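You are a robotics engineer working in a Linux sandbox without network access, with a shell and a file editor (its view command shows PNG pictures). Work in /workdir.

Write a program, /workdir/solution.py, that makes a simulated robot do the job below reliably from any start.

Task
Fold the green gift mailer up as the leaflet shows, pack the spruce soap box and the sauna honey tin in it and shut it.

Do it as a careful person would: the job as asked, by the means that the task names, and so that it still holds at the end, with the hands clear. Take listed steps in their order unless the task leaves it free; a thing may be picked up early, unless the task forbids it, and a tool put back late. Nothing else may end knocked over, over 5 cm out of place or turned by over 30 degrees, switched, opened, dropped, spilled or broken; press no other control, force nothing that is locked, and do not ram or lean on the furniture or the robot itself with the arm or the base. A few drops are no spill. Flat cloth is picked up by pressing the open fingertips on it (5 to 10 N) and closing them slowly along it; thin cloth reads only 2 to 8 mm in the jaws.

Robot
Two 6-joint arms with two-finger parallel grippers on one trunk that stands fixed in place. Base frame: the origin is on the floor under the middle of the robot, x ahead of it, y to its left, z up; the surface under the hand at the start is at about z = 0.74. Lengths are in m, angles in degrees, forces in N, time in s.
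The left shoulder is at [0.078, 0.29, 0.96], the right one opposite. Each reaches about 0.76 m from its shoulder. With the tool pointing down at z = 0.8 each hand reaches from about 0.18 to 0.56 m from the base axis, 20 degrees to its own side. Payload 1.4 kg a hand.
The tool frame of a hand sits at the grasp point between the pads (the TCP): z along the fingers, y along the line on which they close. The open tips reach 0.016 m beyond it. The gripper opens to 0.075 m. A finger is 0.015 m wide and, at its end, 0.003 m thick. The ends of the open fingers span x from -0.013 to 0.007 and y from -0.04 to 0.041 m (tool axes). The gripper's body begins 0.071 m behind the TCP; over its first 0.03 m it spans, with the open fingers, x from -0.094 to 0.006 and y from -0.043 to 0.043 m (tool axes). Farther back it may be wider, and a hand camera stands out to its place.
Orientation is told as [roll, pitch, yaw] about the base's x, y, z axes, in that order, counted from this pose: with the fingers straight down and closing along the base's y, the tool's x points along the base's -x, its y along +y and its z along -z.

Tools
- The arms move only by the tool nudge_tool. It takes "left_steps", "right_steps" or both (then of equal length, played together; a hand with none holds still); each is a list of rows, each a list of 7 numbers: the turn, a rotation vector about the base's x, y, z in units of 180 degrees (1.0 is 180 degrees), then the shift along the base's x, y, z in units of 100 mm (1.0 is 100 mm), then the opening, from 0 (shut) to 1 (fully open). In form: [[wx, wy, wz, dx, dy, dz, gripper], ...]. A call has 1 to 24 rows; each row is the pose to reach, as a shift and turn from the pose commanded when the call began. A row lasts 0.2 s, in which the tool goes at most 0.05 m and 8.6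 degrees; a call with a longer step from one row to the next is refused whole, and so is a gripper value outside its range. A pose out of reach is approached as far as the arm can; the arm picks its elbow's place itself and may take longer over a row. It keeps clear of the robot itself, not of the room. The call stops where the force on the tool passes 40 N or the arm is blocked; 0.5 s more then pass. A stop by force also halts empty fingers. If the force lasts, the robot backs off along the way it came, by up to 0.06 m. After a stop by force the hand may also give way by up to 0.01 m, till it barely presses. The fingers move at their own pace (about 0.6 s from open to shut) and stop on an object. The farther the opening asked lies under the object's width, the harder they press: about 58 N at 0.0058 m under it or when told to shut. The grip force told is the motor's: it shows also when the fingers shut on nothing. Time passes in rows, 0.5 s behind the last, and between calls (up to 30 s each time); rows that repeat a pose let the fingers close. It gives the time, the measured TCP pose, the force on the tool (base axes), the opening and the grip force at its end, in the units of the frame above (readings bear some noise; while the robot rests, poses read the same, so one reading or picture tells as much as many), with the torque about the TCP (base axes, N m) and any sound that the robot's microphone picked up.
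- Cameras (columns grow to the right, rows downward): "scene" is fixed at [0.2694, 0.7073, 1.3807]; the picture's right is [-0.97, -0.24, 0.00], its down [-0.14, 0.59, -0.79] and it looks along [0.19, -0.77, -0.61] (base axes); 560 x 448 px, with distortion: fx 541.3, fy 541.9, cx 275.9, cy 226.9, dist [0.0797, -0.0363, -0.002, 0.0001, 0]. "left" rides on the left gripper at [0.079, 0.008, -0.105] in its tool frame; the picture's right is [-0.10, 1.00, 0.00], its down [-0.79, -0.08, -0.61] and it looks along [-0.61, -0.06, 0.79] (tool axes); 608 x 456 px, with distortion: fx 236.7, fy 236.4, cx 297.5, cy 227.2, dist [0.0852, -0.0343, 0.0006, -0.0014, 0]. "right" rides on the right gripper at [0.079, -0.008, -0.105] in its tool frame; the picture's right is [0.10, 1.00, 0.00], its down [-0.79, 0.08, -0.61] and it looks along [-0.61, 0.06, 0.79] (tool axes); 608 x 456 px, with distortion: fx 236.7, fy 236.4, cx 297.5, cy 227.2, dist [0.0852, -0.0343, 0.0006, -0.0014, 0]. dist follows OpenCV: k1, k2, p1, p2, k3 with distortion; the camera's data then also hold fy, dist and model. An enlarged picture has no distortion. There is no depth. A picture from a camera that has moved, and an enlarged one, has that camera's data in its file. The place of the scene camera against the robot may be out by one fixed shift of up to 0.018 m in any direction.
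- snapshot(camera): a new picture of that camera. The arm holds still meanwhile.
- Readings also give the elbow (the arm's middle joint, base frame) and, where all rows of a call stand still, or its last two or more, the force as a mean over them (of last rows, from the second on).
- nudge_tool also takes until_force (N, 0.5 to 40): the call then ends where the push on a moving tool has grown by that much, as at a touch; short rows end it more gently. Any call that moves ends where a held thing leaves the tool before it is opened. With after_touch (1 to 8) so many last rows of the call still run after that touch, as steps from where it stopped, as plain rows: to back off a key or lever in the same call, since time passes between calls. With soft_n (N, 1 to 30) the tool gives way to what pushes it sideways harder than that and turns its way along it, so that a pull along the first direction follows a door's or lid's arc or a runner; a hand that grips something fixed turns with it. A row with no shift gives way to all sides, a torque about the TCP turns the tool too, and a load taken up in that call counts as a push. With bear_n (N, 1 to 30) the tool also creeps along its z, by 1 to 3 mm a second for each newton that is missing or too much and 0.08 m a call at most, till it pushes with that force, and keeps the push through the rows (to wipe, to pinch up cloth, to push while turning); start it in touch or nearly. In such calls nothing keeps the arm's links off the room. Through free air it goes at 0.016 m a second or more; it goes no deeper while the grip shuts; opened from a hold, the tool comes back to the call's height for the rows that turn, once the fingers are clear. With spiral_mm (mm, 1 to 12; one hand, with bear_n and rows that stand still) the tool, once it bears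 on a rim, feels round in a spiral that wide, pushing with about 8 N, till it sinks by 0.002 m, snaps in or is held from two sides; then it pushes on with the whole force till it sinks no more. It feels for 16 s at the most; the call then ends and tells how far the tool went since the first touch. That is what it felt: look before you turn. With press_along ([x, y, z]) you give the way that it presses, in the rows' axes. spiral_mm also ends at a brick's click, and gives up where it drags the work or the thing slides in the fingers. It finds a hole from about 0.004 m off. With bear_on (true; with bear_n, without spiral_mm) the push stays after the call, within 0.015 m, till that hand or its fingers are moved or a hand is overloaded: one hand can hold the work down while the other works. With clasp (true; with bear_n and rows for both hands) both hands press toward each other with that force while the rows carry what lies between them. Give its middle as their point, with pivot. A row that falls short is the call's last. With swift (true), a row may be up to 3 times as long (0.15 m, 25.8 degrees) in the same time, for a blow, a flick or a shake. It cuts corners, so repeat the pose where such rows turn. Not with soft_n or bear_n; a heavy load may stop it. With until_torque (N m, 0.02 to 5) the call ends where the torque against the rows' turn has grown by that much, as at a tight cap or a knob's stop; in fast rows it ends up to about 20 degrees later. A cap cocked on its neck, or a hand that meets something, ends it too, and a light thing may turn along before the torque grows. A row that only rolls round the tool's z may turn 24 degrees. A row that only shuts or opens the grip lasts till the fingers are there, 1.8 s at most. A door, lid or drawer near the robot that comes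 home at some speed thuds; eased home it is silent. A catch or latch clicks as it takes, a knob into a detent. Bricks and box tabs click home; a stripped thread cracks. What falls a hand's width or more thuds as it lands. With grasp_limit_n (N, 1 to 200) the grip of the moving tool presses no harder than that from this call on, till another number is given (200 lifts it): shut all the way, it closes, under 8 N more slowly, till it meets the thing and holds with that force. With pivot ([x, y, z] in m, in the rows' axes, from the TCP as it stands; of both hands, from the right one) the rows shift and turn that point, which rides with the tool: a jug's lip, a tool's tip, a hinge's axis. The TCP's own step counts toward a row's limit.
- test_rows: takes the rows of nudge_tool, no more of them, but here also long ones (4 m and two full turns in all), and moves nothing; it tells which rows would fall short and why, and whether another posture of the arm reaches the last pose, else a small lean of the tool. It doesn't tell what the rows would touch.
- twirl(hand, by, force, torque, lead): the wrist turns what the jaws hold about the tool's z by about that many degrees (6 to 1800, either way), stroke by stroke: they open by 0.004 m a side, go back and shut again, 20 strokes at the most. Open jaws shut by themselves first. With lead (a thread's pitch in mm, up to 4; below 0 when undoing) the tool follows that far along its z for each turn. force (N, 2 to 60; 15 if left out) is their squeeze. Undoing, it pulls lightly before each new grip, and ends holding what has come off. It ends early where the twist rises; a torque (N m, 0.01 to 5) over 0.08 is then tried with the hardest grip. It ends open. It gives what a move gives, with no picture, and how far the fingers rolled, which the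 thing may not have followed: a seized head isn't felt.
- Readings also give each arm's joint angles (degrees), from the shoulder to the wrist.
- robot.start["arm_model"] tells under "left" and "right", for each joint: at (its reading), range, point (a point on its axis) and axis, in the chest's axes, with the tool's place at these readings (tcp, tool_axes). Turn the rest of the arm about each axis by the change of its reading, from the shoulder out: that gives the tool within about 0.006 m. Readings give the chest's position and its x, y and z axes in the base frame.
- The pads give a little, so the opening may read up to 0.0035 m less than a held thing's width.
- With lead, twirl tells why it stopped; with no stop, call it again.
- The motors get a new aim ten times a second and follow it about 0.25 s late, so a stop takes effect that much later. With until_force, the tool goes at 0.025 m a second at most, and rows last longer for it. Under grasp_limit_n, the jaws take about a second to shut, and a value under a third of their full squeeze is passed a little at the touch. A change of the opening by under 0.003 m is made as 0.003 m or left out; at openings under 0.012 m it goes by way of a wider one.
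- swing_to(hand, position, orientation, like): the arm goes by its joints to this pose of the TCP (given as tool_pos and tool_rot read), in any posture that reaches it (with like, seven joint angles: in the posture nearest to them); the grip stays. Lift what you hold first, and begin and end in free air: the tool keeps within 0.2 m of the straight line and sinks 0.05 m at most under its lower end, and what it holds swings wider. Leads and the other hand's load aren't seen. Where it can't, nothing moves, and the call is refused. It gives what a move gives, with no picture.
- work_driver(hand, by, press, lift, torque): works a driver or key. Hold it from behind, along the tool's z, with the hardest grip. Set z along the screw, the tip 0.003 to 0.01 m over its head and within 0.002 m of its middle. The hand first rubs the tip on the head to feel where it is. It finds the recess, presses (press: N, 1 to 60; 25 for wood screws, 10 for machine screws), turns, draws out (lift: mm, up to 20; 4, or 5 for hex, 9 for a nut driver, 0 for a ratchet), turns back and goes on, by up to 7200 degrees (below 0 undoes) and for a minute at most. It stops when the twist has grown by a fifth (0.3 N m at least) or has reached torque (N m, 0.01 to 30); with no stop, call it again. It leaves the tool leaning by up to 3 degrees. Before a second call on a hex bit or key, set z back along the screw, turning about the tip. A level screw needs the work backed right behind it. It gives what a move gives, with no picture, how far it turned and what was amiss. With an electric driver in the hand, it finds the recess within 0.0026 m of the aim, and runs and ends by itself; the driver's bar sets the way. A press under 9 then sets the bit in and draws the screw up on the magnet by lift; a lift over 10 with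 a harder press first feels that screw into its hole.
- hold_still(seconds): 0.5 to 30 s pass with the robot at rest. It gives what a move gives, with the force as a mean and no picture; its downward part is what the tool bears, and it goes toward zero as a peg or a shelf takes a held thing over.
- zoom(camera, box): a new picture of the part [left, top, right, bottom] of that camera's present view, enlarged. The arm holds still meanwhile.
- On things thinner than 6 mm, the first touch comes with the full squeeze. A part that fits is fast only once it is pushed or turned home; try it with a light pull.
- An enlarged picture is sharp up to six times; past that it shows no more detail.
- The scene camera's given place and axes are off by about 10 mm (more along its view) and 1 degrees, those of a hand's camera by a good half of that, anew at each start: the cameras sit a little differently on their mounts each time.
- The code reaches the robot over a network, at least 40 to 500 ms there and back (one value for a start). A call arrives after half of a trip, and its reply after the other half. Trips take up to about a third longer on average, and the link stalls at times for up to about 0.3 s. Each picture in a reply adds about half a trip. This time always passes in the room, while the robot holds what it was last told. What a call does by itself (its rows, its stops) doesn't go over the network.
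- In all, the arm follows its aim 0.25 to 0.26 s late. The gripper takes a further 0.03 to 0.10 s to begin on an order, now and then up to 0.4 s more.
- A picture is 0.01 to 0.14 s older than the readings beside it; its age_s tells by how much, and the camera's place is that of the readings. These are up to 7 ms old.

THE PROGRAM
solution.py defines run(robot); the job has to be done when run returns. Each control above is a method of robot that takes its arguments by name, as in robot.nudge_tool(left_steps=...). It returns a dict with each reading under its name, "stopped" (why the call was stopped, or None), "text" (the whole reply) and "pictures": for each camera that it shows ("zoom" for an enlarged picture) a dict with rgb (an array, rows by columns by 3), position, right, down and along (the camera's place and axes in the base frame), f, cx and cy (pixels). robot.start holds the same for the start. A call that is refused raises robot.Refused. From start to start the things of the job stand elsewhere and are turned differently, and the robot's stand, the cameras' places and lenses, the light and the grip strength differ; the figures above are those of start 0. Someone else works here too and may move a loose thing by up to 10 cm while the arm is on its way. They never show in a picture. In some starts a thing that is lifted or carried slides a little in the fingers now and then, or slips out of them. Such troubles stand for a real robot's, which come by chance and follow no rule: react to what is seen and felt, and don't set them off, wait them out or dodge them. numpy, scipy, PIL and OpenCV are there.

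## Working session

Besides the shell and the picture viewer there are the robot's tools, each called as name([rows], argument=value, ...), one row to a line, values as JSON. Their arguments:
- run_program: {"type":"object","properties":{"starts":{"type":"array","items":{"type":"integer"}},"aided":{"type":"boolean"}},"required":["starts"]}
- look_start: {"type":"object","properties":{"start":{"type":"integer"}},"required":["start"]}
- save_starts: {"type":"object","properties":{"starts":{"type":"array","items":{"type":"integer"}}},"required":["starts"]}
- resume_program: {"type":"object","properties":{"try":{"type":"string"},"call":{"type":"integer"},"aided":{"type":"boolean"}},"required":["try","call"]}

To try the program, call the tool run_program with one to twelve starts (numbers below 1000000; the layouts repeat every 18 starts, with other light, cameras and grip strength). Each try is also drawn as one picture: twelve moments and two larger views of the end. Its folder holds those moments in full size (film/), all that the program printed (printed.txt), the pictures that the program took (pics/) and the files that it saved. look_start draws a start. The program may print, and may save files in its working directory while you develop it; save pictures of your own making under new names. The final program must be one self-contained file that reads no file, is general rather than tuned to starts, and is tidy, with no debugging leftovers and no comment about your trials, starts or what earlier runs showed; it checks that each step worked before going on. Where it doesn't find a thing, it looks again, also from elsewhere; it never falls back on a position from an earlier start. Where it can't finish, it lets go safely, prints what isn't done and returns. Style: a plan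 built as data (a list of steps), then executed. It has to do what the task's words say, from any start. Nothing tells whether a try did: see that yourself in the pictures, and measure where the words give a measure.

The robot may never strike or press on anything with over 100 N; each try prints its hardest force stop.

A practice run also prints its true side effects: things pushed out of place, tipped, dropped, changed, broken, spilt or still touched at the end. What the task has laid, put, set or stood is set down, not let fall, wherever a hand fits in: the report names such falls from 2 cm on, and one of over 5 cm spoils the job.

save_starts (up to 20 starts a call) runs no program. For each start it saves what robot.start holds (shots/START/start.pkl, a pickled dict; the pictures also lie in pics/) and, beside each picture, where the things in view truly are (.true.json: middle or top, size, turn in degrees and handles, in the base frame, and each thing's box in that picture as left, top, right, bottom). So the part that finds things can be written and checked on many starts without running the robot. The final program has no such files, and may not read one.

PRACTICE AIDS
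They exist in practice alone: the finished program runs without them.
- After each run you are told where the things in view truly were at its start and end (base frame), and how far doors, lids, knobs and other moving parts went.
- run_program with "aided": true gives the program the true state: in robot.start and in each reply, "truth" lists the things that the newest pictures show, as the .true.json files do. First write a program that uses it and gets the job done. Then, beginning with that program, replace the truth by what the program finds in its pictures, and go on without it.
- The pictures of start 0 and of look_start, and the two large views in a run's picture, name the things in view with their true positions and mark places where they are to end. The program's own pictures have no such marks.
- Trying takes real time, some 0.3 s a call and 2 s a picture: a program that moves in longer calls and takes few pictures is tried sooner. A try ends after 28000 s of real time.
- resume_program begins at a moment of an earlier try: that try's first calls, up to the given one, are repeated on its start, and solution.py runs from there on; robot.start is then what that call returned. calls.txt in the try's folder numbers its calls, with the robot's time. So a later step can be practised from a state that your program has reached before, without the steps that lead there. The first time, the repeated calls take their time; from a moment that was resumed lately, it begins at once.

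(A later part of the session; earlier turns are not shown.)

View /workdir/v/m.png

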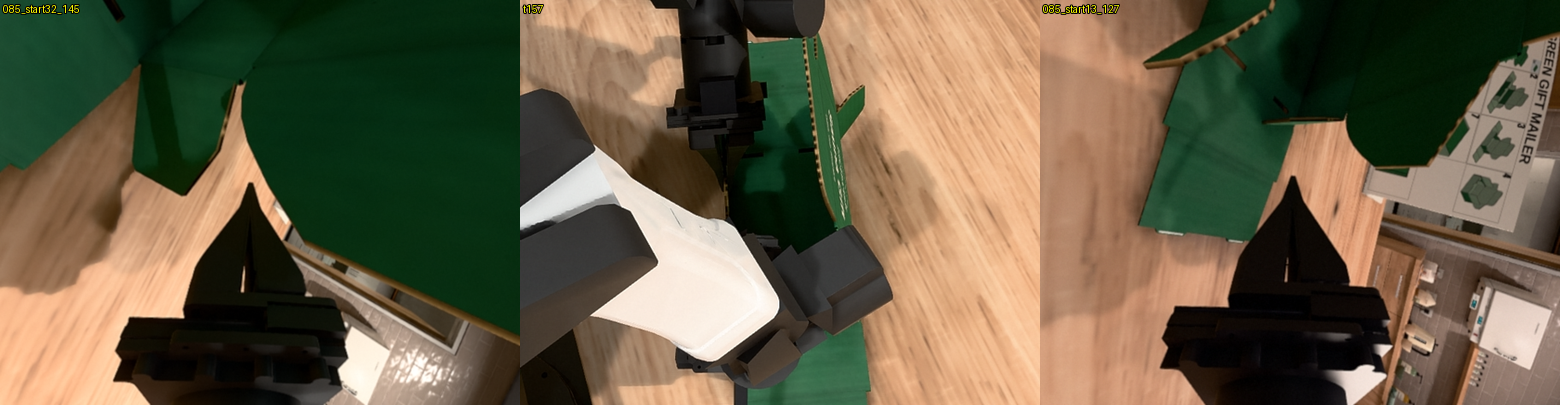

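```bash
cd /workdir/dev; ls; wc src/*.py; cat go.sh; cat x1.py
```

```text
chk.py
dry.py
dry2.py
e1.py
e10.py
e11.py
e12.py
e13.py
e14.py
e15.py
e16.py
e17.py
e18.py
e2.py
e3.py
e4.py
e5.py
e6.py
e7.py
e8.py
e9.py
earchk.py
ed.py
f1.py
g1.py
g2.py
gfit.py
gfit0.py
gfit1.py
gfit2.py
gfit3.py
go.sh
guard.pkl
guard2.pkl
guard_x.npy
guard_x0.npy
guard_x1.npy
inbox.py
k2.py
kfit.py
kin.py
last.sh
lay.py
lg.sh
lib0.py
lib1.py
lifts.py
lk.py
mont.py
mountdata.pkl
off.py
old
pnp.pkl
res.sh
s1.py
s10.py
s2.py
s3.py
s4.py
s5.py
s6.py
s7.py
s8.py
s9.py
scan.pkl
scan.py
scan2.py
scan3.py
src
src_084
sum.sh
t.py
t1.py
t2.py
t3.py
t4.py
t5.py
t6.py
top.py
v1.py
v2.py
v3.py
v4.py
v5.py
v6.py
v7.py
v8.py
vlib.py
x0.py
x1.py
  225  1350  8929 src/a_geo.py
  158   817  7236 src/b_rig.py
  145  1006  7895 src/c_see.py
  165  1103  8920 src/d_track.py
  100   734  5658 src/e_things.py
  152   843  7454 src/f_hands.py
  585  4089 33266 src/g_job.py
   52   288  2245 src/h_plan.py
 1582 10230 81603 total
# sh go.sh [python lines]  -> dev build ; sh final.sh -> final build
cd /workdir/dev; { cat src/?_*.py x0.py; for l in "$@"; do echo "$l"; done; } > ../solution.py; python3 -m py_compile ../solution.py
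X.save=lambda s:None
_d=Job.drag
def drag(s):
    a=s.state[22:].copy(); w=s.next_stretch()[-1]; _d(s); print('RES leg want',ff(vec(*w.t[:2],w.yaw)-a),'got',ff(s.state[22:]-a),'gap',round(s.gap(s.state[22:])))
X.drag=drag
def run(robot):
    b=X(Count(robot)); b.survey(); home=b.state[22:].copy()
    for k in range(3):
        b.choose_bench(home if k%2 else (376,-105,-22)); attempt(b,'slide',Job.slide_blank); print('RES end',ff(b.state[22:]-(*b.bench.t[:2],b.bench.yaw)),b.reading['clock'])
```

```bash
cd /workdir/dev; cat src/g_job.py | head -c 29000
```

```text
# ---------------------------------------------------------------- the steps
SURVEYS = [{LEFT: (370, 230, 110), RIGHT: (340, -200, -110)}, {LEFT: (340, 60, 110), RIGHT: (370, -330, -125)},
           {LEFT: (420, 200, 170), RIGHT: (330, -120, -170)}]
WALLS = {'front': 6, 'back': 5, 'base': 4}


class Job(Hands):
    """One method for each step of the plan. Each can be begun again after a trouble."""

    def __init__(self, robot):
        super().__init__(robot)
        self.tray, self.seen_at, self.over_box = None, {}, set()

    # ------------------------------------------------------------ the flat blank
    def survey(self):
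        self.shift_work(on_table(340, -140, 0))
        views, found = [], set()
        for number, spots in enumerate([{}] + SURVEYS):
            if spots:
                self.move({hand: [Pose((x, y, TABLE + 160), attitude(camera, (camera, 8)), 72).moved(self.work.inv)]
                           for hand, (x, y, camera) in spots.items()})
            for hand in (RIGHT, LEFT):
                if self.look(hand, moved=0.5 if found else 200) and self.mount_errors[hand]:
                    found.add(hand)
                views.append((self.view, self.eye(self.view)))
            self.tray = TRAY.spot(views) if number > 1 else None
            if self.tray and len(found) == 2:
                break
        self.check(len(found) == 2, 'the mailer is not to be seen')
        self.seen_at = {thing: thing.spot(views) or self.tray for thing in (SOAP, TIN)}

    def gap(self, place, fingers=()):
        """How far the mailer at a place, and fingers beside it, keep from the tray."""
        if not self.tray:
            return np.inf
        rim = np.vstack([placed(RIM, RIM_PANEL, self.angles), *fingers])
        beyond = np.abs((self.tray.inv @ on_table(*place))(rim[rim[:, 2] < 35])[:, :2]) - (110, 65)
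        return (np.linalg.norm(np.maximum(beyond, 0), axis=1) + np.minimum(beyond.max(1), 0)).min()

    def choose_bench(self, best, *fingers):
        """Sets the working place: near the one where the arms reach the next steps best, and clear of the tray."""
        def cost(shift):
            return np.sum((shift / (7, 35, 2.5)) ** 2) + max(0, 14 - self.gap(best + shift, fingers)) ** 2 / 20

        self.bench = on_table(*(best + min(np.mgrid[-14:8:7, -120:1:5, -2:5:2].reshape(3, -1).T, key=cost)))

    def press_flap(self, hand, spots, way):
        """Sets a hand on a side flap, leaning the way that it is to go, so that the fingers trail and do not jam."""
        def pose(point, camera, lean):
            ahead = unit((self.work.inv @ way[-1])(point) - point)
            return Pose(point, leaning(hand, camera, (camera, lean), (BACKWARD, 7 * ahead[0])))

        best = self.easiest(hand, [pose(vec(u, 126 * hand, CARD), camera, lean)
                                   for lean in (7, 14, 22, 30) for camera in (90, 115, 140) for u in spots], way[::3], 20)
        self.pin(hand, 'flap', best.point, best.R, 5, 15)

    def next_stretch(self):
        """Places along a stretch of the blank's way to the working place, with room to spare beside the tray.
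        It aims somewhat beyond, since the fingers creep on the card."""
        start = self.state[MAILER_PART]
        shift = 1.15 * (vec(*self.bench.t[:2], self.bench.yaw) - start)
        length = np.hypot(abs(shift[0]) + 2.2 * abs(shift[2]), shift[1])
        shift *= min(1, 130 / length)
        for _ in range(8):
            if min(self.gap(start + shift * (1, 1, share)) for share in (0.6, 1)) < min(35, length / 4):
                shift -= 8 * V
        return [on_table(*(start + share * shift)) for share in np.linspace(0, 1, 7)]

    def drag(self):
        """Presses on the blank with both hands and drags it toward the working place."""
        way = self.next_stretch()
        self.press_flap(LEFT, (0, -28, 28, -85, 85), way)
        self.press_flap(RIGHT, (28, 85, 175, -28), way)
        self.shift_work(way[-1])
        paths = {hand: [pose.moved(self.work.inv @ place) for place in way] for hand, pose in self.pose.items()}
        pushes = {hand: path[0].push + 7.5 * unit(path[-1].point - path[0].point) for hand, path in paths.items()}
        for part in ((1, 2), (3, 4), (5, 6, 6)):
            if not self.move({hand: [paths[hand][k].but(push=pushes[hand]) for k in part] for hand in NAME},
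                             step=10, swing=4):
                break
            for hand in NAME:
                pushes[hand] = pushes[hand] - UP * np.clip(0.4 * (15 - self.force(hand)[2]), -4, 4)
        self.move({hand: [pose.but(point=self.tip(hand) + 7 * UP, push=None)] for hand, pose in self.pose.items()})
        for hand in NAME:
            self.release(hand)
        if not (self.look(RIGHT, moved=12) and self.look(LEFT)):
            self.inspect(RIGHT, moved=12)

    def slide_blank(self):
        self.park(RIGHT)
        for allowed in (1, 1, 1, 1.1, 1.3, 1.6, 2):
            if self.off_bench() < allowed:
                break
            self.drag()
        self.park(LEFT)
        self.inspect(RIGHT)
        self.check(self.off_bench() < 2, 'the blank does not follow the hands')

    # ------------------------------------------------------------ front and back walls
    def lift_edge(self, hand, at, way, angles, *after):
        """Slides a pad along the table against the edge of a flap, bears down so that it gets to the very foot
        of that edge, and lifts it through angles."""
        height, push = self.touch_down(hand, at(0).but(7 * way), np.arange(1, -7, -1.5)) - 1, 0.0
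        for _ in range(6):
            self.must(hand, at(0).but(height * UP, push=-6 * way), step=8)
            if self.force(hand)[2] < 8:
                break
            height += 0.9
        for _ in range(4):
            push += 0.5 * (22 - self.force(hand)[2])
            self.must(hand, at(0).but(height * UP, push=-7 * way - push * UP))
            if self.force(hand)[2] > 17:
                break
        self.must(hand, *[at(0).but(height * UP, push=-7 * way - share * push * UP) for share in (0.5, 0)],
                  *[at(a).but(height * UP, push=polar((0, 0, 0), way, a, a / 22 - 6.5, -1.2)) for a in angles], *after)

    def tip_up(self, hinge):
        """With the back wall pinned, lifts the base by the front edge, so that it stays well off the table."""
        self.pin(RIGHT, 'back wall', (100, -10, CARD), leaning(RIGHT, 85, (85, 35)), 62, 28)
        self.angles.update(base=self.angles['base'] + self.angles['back'], back=0)

        def at(angle, radius=168):
            R = leaning(LEFT, OUTWARD, (FRONTWARD, np.interp(angle, (7, 30), (6, 12))))
            return Pose(polar(hinge, -U, angle, radius), R, 66, -U)

        self.approach(LEFT, at(0, 180).but(25 * UP), 90, {'base': 2})
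        for _ in range(3):
            if self.angles['base'] > 5:
                return
            self.lift_edge(LEFT, at, -U, (0.5, 2, 4, 7, 11, 16, 24, 32, 40, 46, 50, 52),
                           at(46, 160), at(38, 163), at(28, 168), at(18, 178), at(0, 180).but(25 * UP))
            self.angles['base'] = 14
            self.look(LEFT, {'base': 5, 'front': 2}, guesses=[{'base': angle} for angle in range(0, 22, 3)])
        self.check(self.angles['base'] > 5, 'the front edge slips off the finger')

    def raise_front(self):
        """Tips the blank up, takes its front edge and lays the base down again, so that both walls rise."""
        if self.off_bench() > 2:
            self.slide_blank()
        hinge, R = vec(54, 62, 0), attitude(OUTWARD, (FRONTWARD, 18), (OUTWARD, 16))
        self.tip_up(hinge)
        self.must(RIGHT, self.pose[RIGHT].but(push=self.pose[RIGHT].push + 5 * UP))
        first = self.angles['base']

        def at(angle, opening, depth=16):
            return Pose(polar(hinge, -U, angle, 168) + depth * R[:, 2], R, opening, -U)

        self.must(LEFT, at(first, 66).but(-10 * U))
        pose = at(72, 40, 22)
        self.must(LEFT, *[p.but(push=3.5 * U) for p in (at(first, 66), at(25, 66), at(40, 66), at(55, 40, 20), pose)], step=20)
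        self.must(LEFT, *[pose.but(opening=opening) for opening in (30, 20, 10, 0, 0)])
        self.check(self.width(LEFT) > 0.8, 'the front wall is not in the jaws')
        self.release(RIGHT)
        self.shift_work(self.bench)
        self.must(LEFT, *[Pose(polar(hinge, -U, a, 108) + 36 * UP, attitude(OUTWARD, (FRONTWARD, lean), (OUTWARD, 16)))
                          .but(-drawn * U) for a, lean, drawn in ((58, 14, 34), (28, 6, 36), (12, 0, 26), (0, 0, 12))])
        self.angles.update(base=0, front=88, back=26)
        self.holding[LEFT] = 'front wall'
        self.inspect(RIGHT, {'front': 5, 'back': 10}, moved=10)
        pose = self.here(LEFT)
        self.must(LEFT, *[pose.but((-u, 0, z), opening=opening) for u, z, opening in (
            (6, -1, 6), (13, -3, 12), (20, -6, 18), (26, -9, 26), (34, -4, 44), (40, 10, 50), (46, 60, 50))])
        self.holding[LEFT] = None
        bent = self.angles['back']
        self.inspect(RIGHT, WALLS,
                     [{'front': 44, 'base': k * bent, 'back': bent - k * bent} for k in np.linspace(0, 1, 5)], 6)
        self.check(self.angles['front'] > 20 and bent > 10, 'the walls have not come up')

    def crease(self, hand, pose, hinge, way):
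        """Presses a wall that leans over the base down on it, so that it springs back to upright."""
        force = 8.0
        for angle in (150, 156, 161, 166, 171, 174, 174, 174):
            push = force * (onward(way, angle) - UP) / 2 - 4 * way
            if not self.go(hand, pose.but(point=polar(hinge, way, angle, 52, 2), push=push), step=6):
                break
            if self.tip(hand)[2] < 15:
                break
            force += np.clip(0.6 * (30 - self.force(hand)[2]), -3, 7)

    def fold_back(self):
        self.pin(LEFT, 'left flap', (-10, 179, CARD), leaning(LEFT, 88, (88, 35)), 60, 23, WALLS)
        hinge, first = vec(54, -30, 1.5), self.angles['back']

        def at(angle, radius, tilt=0, aside=1.0, behind=0):
            R = attitude(-184, (-125, 28 * aside), (BACKWARD, tilt))
            return Pose(polar(hinge, U, angle, radius, behind) - 20 * min(1, aside) * V, R, corner=7)

        under = at(first, 194, 8, 1.8, 30)
        way = ((45, 188, 8, 1.7, 28), (60, 182, 8, 1.5, 22), (75, 185, 12, 1.2, 12), (90, 195, 17), (105, 180, 20),
               (120, 150, 15, 0.7), (130, 100, 5, 0.3), (135, 70, 0, 0.1), (138, 50, 0, 0))
        self.check(self.travel(RIGHT, under.but((0, -130, 30)), 0), 'the lid is out of reach')
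        self.must(RIGHT, under.but(-70 * V), under, *[at(*values) for values in way if values[0] > first + 8])
        self.crease(RIGHT, self.pose[RIGHT].but(corner=0), hinge, U)
        self.must(RIGHT, at(150, 52, 0, 0), at(135, 70, 0, 0.1), at(125, 110, 5, 0.3), at(115, 170, 15, 0.7),
                  at(100, 190, 20), at(85, 195, 17), at(74, 205, 8), at(74, 205, 8).but(-170 * V),
                  Pose((40, -220, 170), leaning(RIGHT, 130, (OUTWARD, 20))))
        self.angles.update({'left back ear': -42, 'right back ear': -42})
        self.inspect(RIGHT, {'back': 8, 'lid': 3, 'front': 8}, [{'back': angle} for angle in range(40, 105, 8)])
        self.check(self.angles['back'] > 70, 'the back wall does not stay up')

    def fold_front(self):
        self.pin(RIGHT, 'right flap', (0, -186, CARD), leaning(RIGHT, OUTWARD, (OUTWARD, 35)), 68, 26, {'back': 5})
        hinge, first = vec(-54, -28, 1.5), self.angles['front']

        def at(angle, radius, behind=2, push=None):
            R = attitude(98, (150, np.interp(angle, (45, 130), (15, 30))))
            return Pose(polar(hinge, -U, angle, radius, behind), R, push=push)

        pose = at(first, 60, 0).but((-18, 0, -min(15, 60 * sin(first) - 3)))
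        self.approach(LEFT, pose.but(25 * UP), 100, {'front': 5})
        self.must(LEFT, pose)
        self.must(LEFT, *[at(a, 53, push=3 * onward(-U, a) + 2 * (a > 85) * U) for a in np.linspace(first, 140, 8)])
        self.crease(LEFT, self.pose[LEFT], hinge, -U)
        self.must(LEFT, *[at(a, 50, 3) for a in (160, 145, 130, 110, 90, 75)])
        self.withdraw(LEFT, 60)
        self.angles.update({'left front ear': -42, 'right front ear': -42})
        self.inspect(LEFT, {'front': 10, 'back': 5}, [{'front': angle} for angle in range(45, 100, 10)])
        self.check(self.angles['front'] > 66, 'the front wall does not stay up')

    # ------------------------------------------------------------ ears
    def fold_ear(self, hand, wall):
        """Sweeps an ear round until it lies against its wall; it springs back to square."""
        self.hold_front(-hand)
        name, back = f'{NAME[hand]} {wall} ear', wall == 'back'
        mirror, height = vec(1 if back else -1, hand, 1), 20 if back else 24

        def at(angle, behind=3, radius=38):
            share, radius = np.interp(angle, (-50, 138), (0, 1)), radius - 5 * (60 < angle < 130)
            if back:
                R = leaning(hand, 200 + 38 * share, (FRONTWARD, 27 + 3 * share), (OUTWARD, 52 - 10 * share))
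            else:
                R = leaning(hand, 90 - 10 * share, (OUTWARD, 42), (BACKWARD, np.interp(angle, (110, 160), (0, 14))))
            return Pose(mirror * (vec(56, 85, height) + radius * heading(angle + 90) + behind * heading(angle)), R)

        lead = ((-50, 118, 104), (-50, 105, 108), (-30, 90, 115), (-10, 72, 119), (20, 48, 122)) if back else (
            (-50, 100, 112), (-30, 84, 117), (0, 60, 123), (20, 44, 123))
        lead = [at(angle).but(point=mirror * (u, v, height)) for angle, u, v in lead]
        if back:
            self.travel(hand, lead[0].but((0, 60 * hand, 45)), 110)
        self.approach(hand, lead[0].but(35 * UP), 0 if back else 110, {'back': 5, name: 10}, [{name: -25}, {name: -8}])
        self.must(hand, lead[0])
        self.must(hand, *lead[1:], *[at(a).but(push=-mirror * heading(a)) for a in (50, 75, 100, 120, 140, 152, 162)])
        self.must(hand, *([at(140, 6), at(110, 6), at(85, 6), at(65, 8)] if back else [at(135, 5, 36)]))
        self.withdraw(hand, 70)
        self.angles[name] = 84
        self.look(hand, {'back': 4})
        self.check(not self.stands_out(name, -42, -20, 0), f'the {name} stands out')

    def square_back(self):
        """Draws the back wall upright by its left ear, so that the side wall can pass the ear."""
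        self.hold_front(RIGHT)

        def at(angle, opening):
            ear = folded({'back': angle, 'left back ear': 87})['left back ear']
            return Pose(ear((82, 117, 1.5)), attitude(FRONTWARD, (FRONTWARD, angle - 54), (OUTWARD, 10)), opening)

        pose = at(self.angles['back'], 36)
        self.approach(LEFT, pose.but(-55 * pose.R[:, 2]), 100, {'back': 6})
        self.must(LEFT, at(self.angles['back'], 36))
        self.must(LEFT, *[at(self.angles['back'], opening) for opening in (20, 8, 0, 0)])
        self.check(self.width(LEFT) > 0.8, 'the back ear is not in the jaws')
        self.must(LEFT, at(86, 0), at(92, 0), at(96, 0), at(96, 0))
        self.must(LEFT, at(93, 0), at(93, 15), at(93, 36))
        self.withdraw(LEFT, 60)
        self.angles['back'] = 90
        self.look(LEFT, {'back': 6})
        self.check(self.angles['back'] > 82, 'the back wall leans back')

    # ------------------------------------------------------------ side walls
    def lift_inner(self, hand):
        """Tips the inner wall up by its edge, so that it stays a little off the table."""
        side, way = NAME[hand], hand * V
        hinge, R = vec(-27, hand * 152, 1.5), leaning(hand, FRONTWARD, (FRONTWARD, 16), (OUTWARD, 9))
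        self.approach(hand, Pose((-27, hand * 236, 30), R, 46, way), 100)
        for _ in range(3):
            first = max(0.0, self.angles[side + ' top'] + self.angles[side + ' outer'])
            if first > 12:
                return
            height = polar(hinge, way, first, 66.5)[2]
            below = R[:, 2] * (0, 1, 1) * (height + 0.5) / -R[2, 2]

            def at(angle):
                return Pose(polar(hinge, way, first + angle, 66.5) + below, R, 46, way, corner=7)

            self.must(hand, at(0).but(10 * way + 15 * UP))
            self.lift_edge(hand, at, way, (1, 2, 4, 8, 14, *np.linspace(22, 66 - first, 6)),
                           *[at(a - first) for a in (52, 38, 26)], at(23 - first).but(18 * way))
            self.angles[side + ' top'] = 18
            self.look(hand, {side + ' top': 15, side + ' outer': 2}, guesses=[{side + ' top': 0}])
        self.check(self.angles[side + ' top'] + self.angles[side + ' outer'] > 12, f'the {side} flap stays flat')

    def stand_outer(self, hand):
        """Slides the shut fingers in under the flap and pushes the outer wall upright."""
        side, way, hinge = NAME[hand], hand * V, vec(-15, hand * 88.2, 1.5)

        def at(angle, radius, lean=48, force=0, above=0):
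            R = leaning(hand, FRONTWARD, (FRONTWARD, 20 - max(0, radius - 90) / 4), (OUTWARD, lean))
            return Pose(polar(hinge, way, angle, radius, 3 * min(1, angle / 10)) + above * UP, R,
                        push=force * cos(angle) * (0.4 * (angle > 0) * UP - way))

        self.must(hand, at(0, 150, 30, above=30), at(0, 145, above=16))
        above = 7 + self.settle(hand, at(0, 140, above=9))[2]
        self.must(hand, at(0, 100, above=above), at(0, 75, above=above), at(0, 65, force=2, above=above - 1), step=12)
        self.must(hand, at(12, 62, force=3), at(18, 60, force=3), at(26, 58, force=2))
        self.must(hand, *[at(a, 53, lean, 2) for a, lean in ((40, 45), (55, 40), (70, 35), (82, 32), (90, 30))])
        self.angles.update({side + ' outer': 90, side + ' top': 20, side + ' front ear': 90, side + ' back ear': 90})

    def roll_over(self, hand):
        """Bends the inner wall over the ears, and takes both walls between the jaws."""
        way = hand * V

        def at(inward, height, opening, lean=28, inward_push=0, down_push=0, u=-28, frontward=20):
            return Pose((u, hand * (88.2 - inward), height),
                        leaning(hand, FRONTWARD, (FRONTWARD, frontward), (OUTWARD, lean)), opening, -way,
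                        down_push * (U / 4 - UP) - inward_push * way, corner=7)

        for _ in range(3):
            self.must(hand, at(-4.5, 54, 0, inward_push=4))
            felt = (self.tip(hand) - self.pose[hand].point) @ way
            self.work = self.work @ Frame(t=felt * way)
            if felt > -2:
                break
        self.check(felt > -2, f'the {NAME[hand]} outer wall is not to be felt')
        self.must(hand, at(-8, 56, 0), at(-7, 66, 15, 34), at(-6, 74, 26, 38), at(-3, 73, 26, 38, 1.5))
        lift = -0.7 * np.clip((self.tip(hand) - self.pose[hand].point) @ (UP - 1.2 * way), -6, 6)
        for inward, height, *push in ((0, 69.5, 4, 3), (3, 66, 6.5, 6.5), (6, 62.5, 6.5, 7)):
            self.must(hand, at(inward, height + lift, 26, 38, *push), step=3)
        for inward, height, *push in ((9, 60, 3, 6), (13, 57, 2, 5), (20, 53, 2, 4), (26, 46, 2, 3)):
            self.must(hand, at(inward, height + lift / 2, 34, 28, *push))
        for lean, depth, u, frontward in ((25, 30, -22, 23), (18, 36, -18, 26), (10, 40, -15, 28)):
            inward = 10 + depth * sin(lean)
            self.must(hand, at(inward, 63 - depth * cos(lean), (inward + 1.5) / cos(lean), lean, 0, 0, u, frontward))

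    def seat_tabs(self, hand):
        """Squeezes the two walls together and strokes them down, then presses on their top."""
        def at(opening, height=30, push=0):
            return Pose((-15, hand * (89.7 - max(opening, 9.5) / 2), height),
                        leaning(hand, FRONTWARD, (FRONTWARD, 28)), opening, push=-push * UP, corner=7)

        self.must(hand, at(26, 24))
        self.must(hand, at(20, 27), at(14), at(0), at(0))
        self.must(hand, at(0), at(0), grasp_limit_n=11)
        for height, push in ((30, 5), (29, 10), (26, 12), (22, 12), (18, 12)):
            if not self.go(hand, at(0, height, push), step=4) or self.force(hand)[2] > 27 or self.clicks > 1:
                break
        height = self.tip(hand)[2]
        self.must(hand, at(0, height, 4).but(opening=30), at(0, height).but(opening=30), grasp_limit_n=200)
        self.withdraw(hand, 70)

    def roll_side(self, hand):
        side = NAME[hand]
        self.hold_front(-hand)
        self.lift_inner(hand)
        self.stand_outer(hand)
        self.clicks = 0
        self.roll_over(hand)
        self.seat_tabs(hand)
        self.check(self.clicks, f'the {side} tabs have not clicked home')
        self.angles.update({side + ' outer': 90, side + ' top': 90, side + ' inner': 90, 'back': 90})

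    # ------------------------------------------------------------ packing
    def facing(self, thing, place):
        """The heading, in the robot's axes, from which the left hand takes a thing at a place."""
        x, y, _ = SHOULDER[LEFT] - place.t
        home = np.degrees(np.arctan2(y, x)) % 360 - np.clip((340 - place.t[0]) / 1.5, 0, 60)
        return home if thing.round else home + (place.yaw - home + 90) % 180 - 90

    def look_for(self, thing, near=None, hand=LEFT):
        view = self.picture(hand)
        place = thing.spot([(view, self.eye(view))], near)
        return place and thing.fit(view, self.eye(view), place)

    def look_down(self, thing, place):
        """Looks for a thing from above a place."""
        camera = self.facing(thing, place)
        lean = np.clip((np.linalg.norm((place.t - SHOULDER[LEFT])[:2]) - 420) / 5, 3, 32)
        R = attitude(camera, (camera, lean))
        self.travel(LEFT, Pose(vec(*place.t[:2], TABLE + 22) - R @ (20, 0, 82), R, 74).moved(self.work.inv), 95)
        return self.look_for(thing, place.t) or self.look_for(thing)

    def locate(self, thing):
        """Where the top of a thing lies outside the box, as seen from right above it."""
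        spots = [self.seen_at[thing], self.tray] + [on_table(x, y, 0) for y in (130, 300) for x in (330, 500)]
        for spot in filter(None, spots):
            for _ in range(3):
                place = self.look_down(thing, spot)
                if not place:
                    break
                self.seen_at[thing] = place
                if np.linalg.norm((place.t - spot.t)[:2]) < 25:
                    return place
                spot = place
        raise Trouble(f'the {thing.name} is not to be seen')

    def packed(self, thing):
        """Looks into the box, if need be with both hands."""
        for hand in NAME:
            R = leaning(hand, OUTWARD, (OUTWARD, 8), (FRONTWARD, 9))
            if hand * self.tip(hand)[1] > 130:
                self.travel(hand, Pose((-34, 130 * hand, 132), R, 74), 125)
            self.approach(hand, Pose((-26, 40 * hand, 130), R, 74), 125)
            seen = thing.lies_in(self.view, self.eye(self.view), self.work)
            self.must(hand, Pose((-34, 130 * hand, 132), R, 74))
            self.park(hand)
            if seen:
                return True
        return False

    def grasp(self, thing, place):
        """How to take a thing: leaning as the hand will in the box, unless that brings it too near the robot."""
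        camera = self.facing(thing, place)
        return self.easiest(LEFT, [
            Pose(vec(*place.t[:2], TABLE + 9) + (0 if thing.round else lean / 3) * heading(camera),
                 attitude(camera + askew, (camera + askew, lean)), 74).moved(self.work.inv)
            for lean in (29, 22, 15, 8) for askew in ((0, -25, -50, 25) if thing.round else (0, -10, 10))], [self.work], 9)

    def by_rim(self, pose):
        """Whether the jaws might close on the rim of the tray."""
        pads = (self.tray.inv @ self.work @ pose.tool)([(0, y, 16) for y in (-40, -28, 28, 40)])
        return np.abs((np.abs(pads[:, :2]) - (107, 62)).max(1)).min() < 10

    def pick(self, thing):
        """Takes a thing; gives the hand's pose, and where the thing's middle is in the tool's axes."""
        for _ in range(3):
            place = self.locate(thing)
            pose = self.grasp(thing, place)
            self.must(LEFT, pose.but(60 * UP), pose.but(28 * UP))
            now = self.look_for(thing, place.t)
            if not now or np.linalg.norm(now.t - place.t) < 18:
                break
            self.seen_at[thing] = now
        top = self.work.inv(place.t)
        if self.tray and self.by_rim(pose):
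            probe = pose.but(point=top, opening=8)
            self.must(LEFT, probe.but(16 * UP), probe.but(16 * UP))
            felt = self.touch_down(LEFT, probe, np.arange(9, -9, -1.5))
            pose = pose.but(UP * (top[2] + felt - 7.5 - pose.point[2]))
            top = top + UP * (felt + 2 - 7.5 * abs(pose.R[2, 0]))
            self.must(LEFT, probe.but(16 * UP), pose.but(22 * UP), pose.but(22 * UP))
        self.must(LEFT, pose.but(6 * UP), step=10)
        self.check(self.force(LEFT)[2] < 9, f'the fingers have come down on the {thing.name}')
        self.must(LEFT, pose, step=6)
        pose = pose.but(UP * np.clip((self.force(LEFT)[2] - 2) / 2.5, 0, 6), opening=0)
        self.must(LEFT, pose.but(opening=74), pose, pose, grasp_limit_n=14)
        self.check(-6 < self.width(LEFT) - thing.width < 2, f'the {thing.name} is not in the jaws')
        return pose, pose.tool.inv(top - thing.height / 2 * UP)

    def pack(self, thing, u, v):
        """Carries a thing to a place in the box, leaning clear of the lid and of the nearer side wall."""
        self.park(RIGHT, 250)
        self.release(LEFT)
        if thing in self.over_box and self.packed(thing):
            return
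        taken, middle = self.pick(thing)
        down = Pose((0, 0, 0), attitude(FRONTWARD, (FRONTWARD, 29), (-np.sign(v) * OUTWARD, 9)))
        down = down.but((0, v, CARD + thing.height / 2 + 2) - down.tool(middle))

        def carry(*poses, **options):
            self.check(self.go(LEFT, *poses, carrying=True, **options) and self.width(LEFT) > thing.width - 8,
                       f'the {thing.name} has left the jaws')

        carry(taken.but(36 * UP), down.but((-24, 175 - v, 38)), down.but((-24, 125 - v, 86)))
        self.look(LEFT)
        self.over_box.add(thing)
        carry(down.but((-14, 0, 88)))
        self.look(LEFT)
        carry(down.but((2, 0, 60)), down.but((3, 0, 38)), down.but((u, 0, 26)), step=15)
        down = down.but((u, 0, min(6, self.touch_down(LEFT, down.but(u * U), (18, 10, 4, 0)))))
        self.must(LEFT, self.pose[LEFT], down, step=4, grasp_limit_n=4)
        down = down.but(opening=thing.width + 8)
        self.must(LEFT, down, down, grasp_limit_n=200)
        self.must(LEFT, down.but(30 * UP), down.but((-30, 0, 105)))
        self.check(self.packed(thing), f'the {thing.name} is not in the box')

    # ------------------------------------------------------------ the lid
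    def fold_wing(self, hand):
        """One finger sweeps a wing round, then the jaws squeeze it against the lid; it springs back to square."""
        self.hold_front(-hand)
        name, mirror, R = NAME[hand] + ' wing', vec(1, hand, 1), leaning(hand, OUTWARD, (OUTWARD, 56))

        def at(angle, radius=37, behind=3, force=0):
            point = vec(54 - 45 * sin(self.angles['lid']), 77.5, 107) + radius * heading(angle + 90) + behind * heading(angle)
            return Pose(mirror * point, R, np.interp(angle, (0, 60), (14, 56)), -U, -force * mirror * heading(angle), -8)

        self.approach(hand, at(0, behind=26).but(40 * hand * V), 120, {'lid': 4})
        self.must(hand, at(0, behind=26))
        self.must(hand, at(0), at(20, behind=0, force=4), step=10)
        shift = self.push_on(hand, [at(a, behind=0, force=4) for a in (42, 64, 86)])
        self.must(hand, at(108, 34, force=4).but(shift), at(128, 32, force=3).but(shift / 2), at(145, 30, force=3), step=10)
        jaws = Pose(mirror * (53 - 30 * sin(self.angles['lid']), 47, 107), R, corner=-8)
        self.must(hand, *[jaws.but(opening=opening) for opening in (30, 18, 9, 0, 0)], grasp_limit_n=12)
        if self.width(hand) > 4 * CARD:
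            self.must(hand, *[jaws] * 6, grasp_limit_n=20)
        layers = self.width(hand) / CARD
        self.must(hand, at(165, 31).but(opening=30), *[at(a, 32, 6) for a in (140, 115, 90, 65)], grasp_limit_n=200)
        self.withdraw(hand, 60)
        self.check(1.5 < layers < 4, f'the {name} has not come round to the lid')
        self.angles[name] = 90

    def hold_left_wall(self):
        if self.holding[LEFT] != 'left wall' or LEFT in self.adrift:
            if self.off_bench() > 2 and self.angles['lid'] < 25:
                self.hold_front(RIGHT)
            R = leaning(LEFT, FRONTWARD, (FRONTWARD, 8), (OUTWARD, 32))
            self.pin(LEFT, 'left wall', (-15, 84.5, 62.5), R, 0, 24, {'lid': 3})
        self.release(RIGHT)

    def bend_tuck(self):
        """Takes the tuck flap lightly between the jaws and turns it about its crease."""
        self.hold_left_wall()

        def at(lid, tuck, opening=0):
            return P
```

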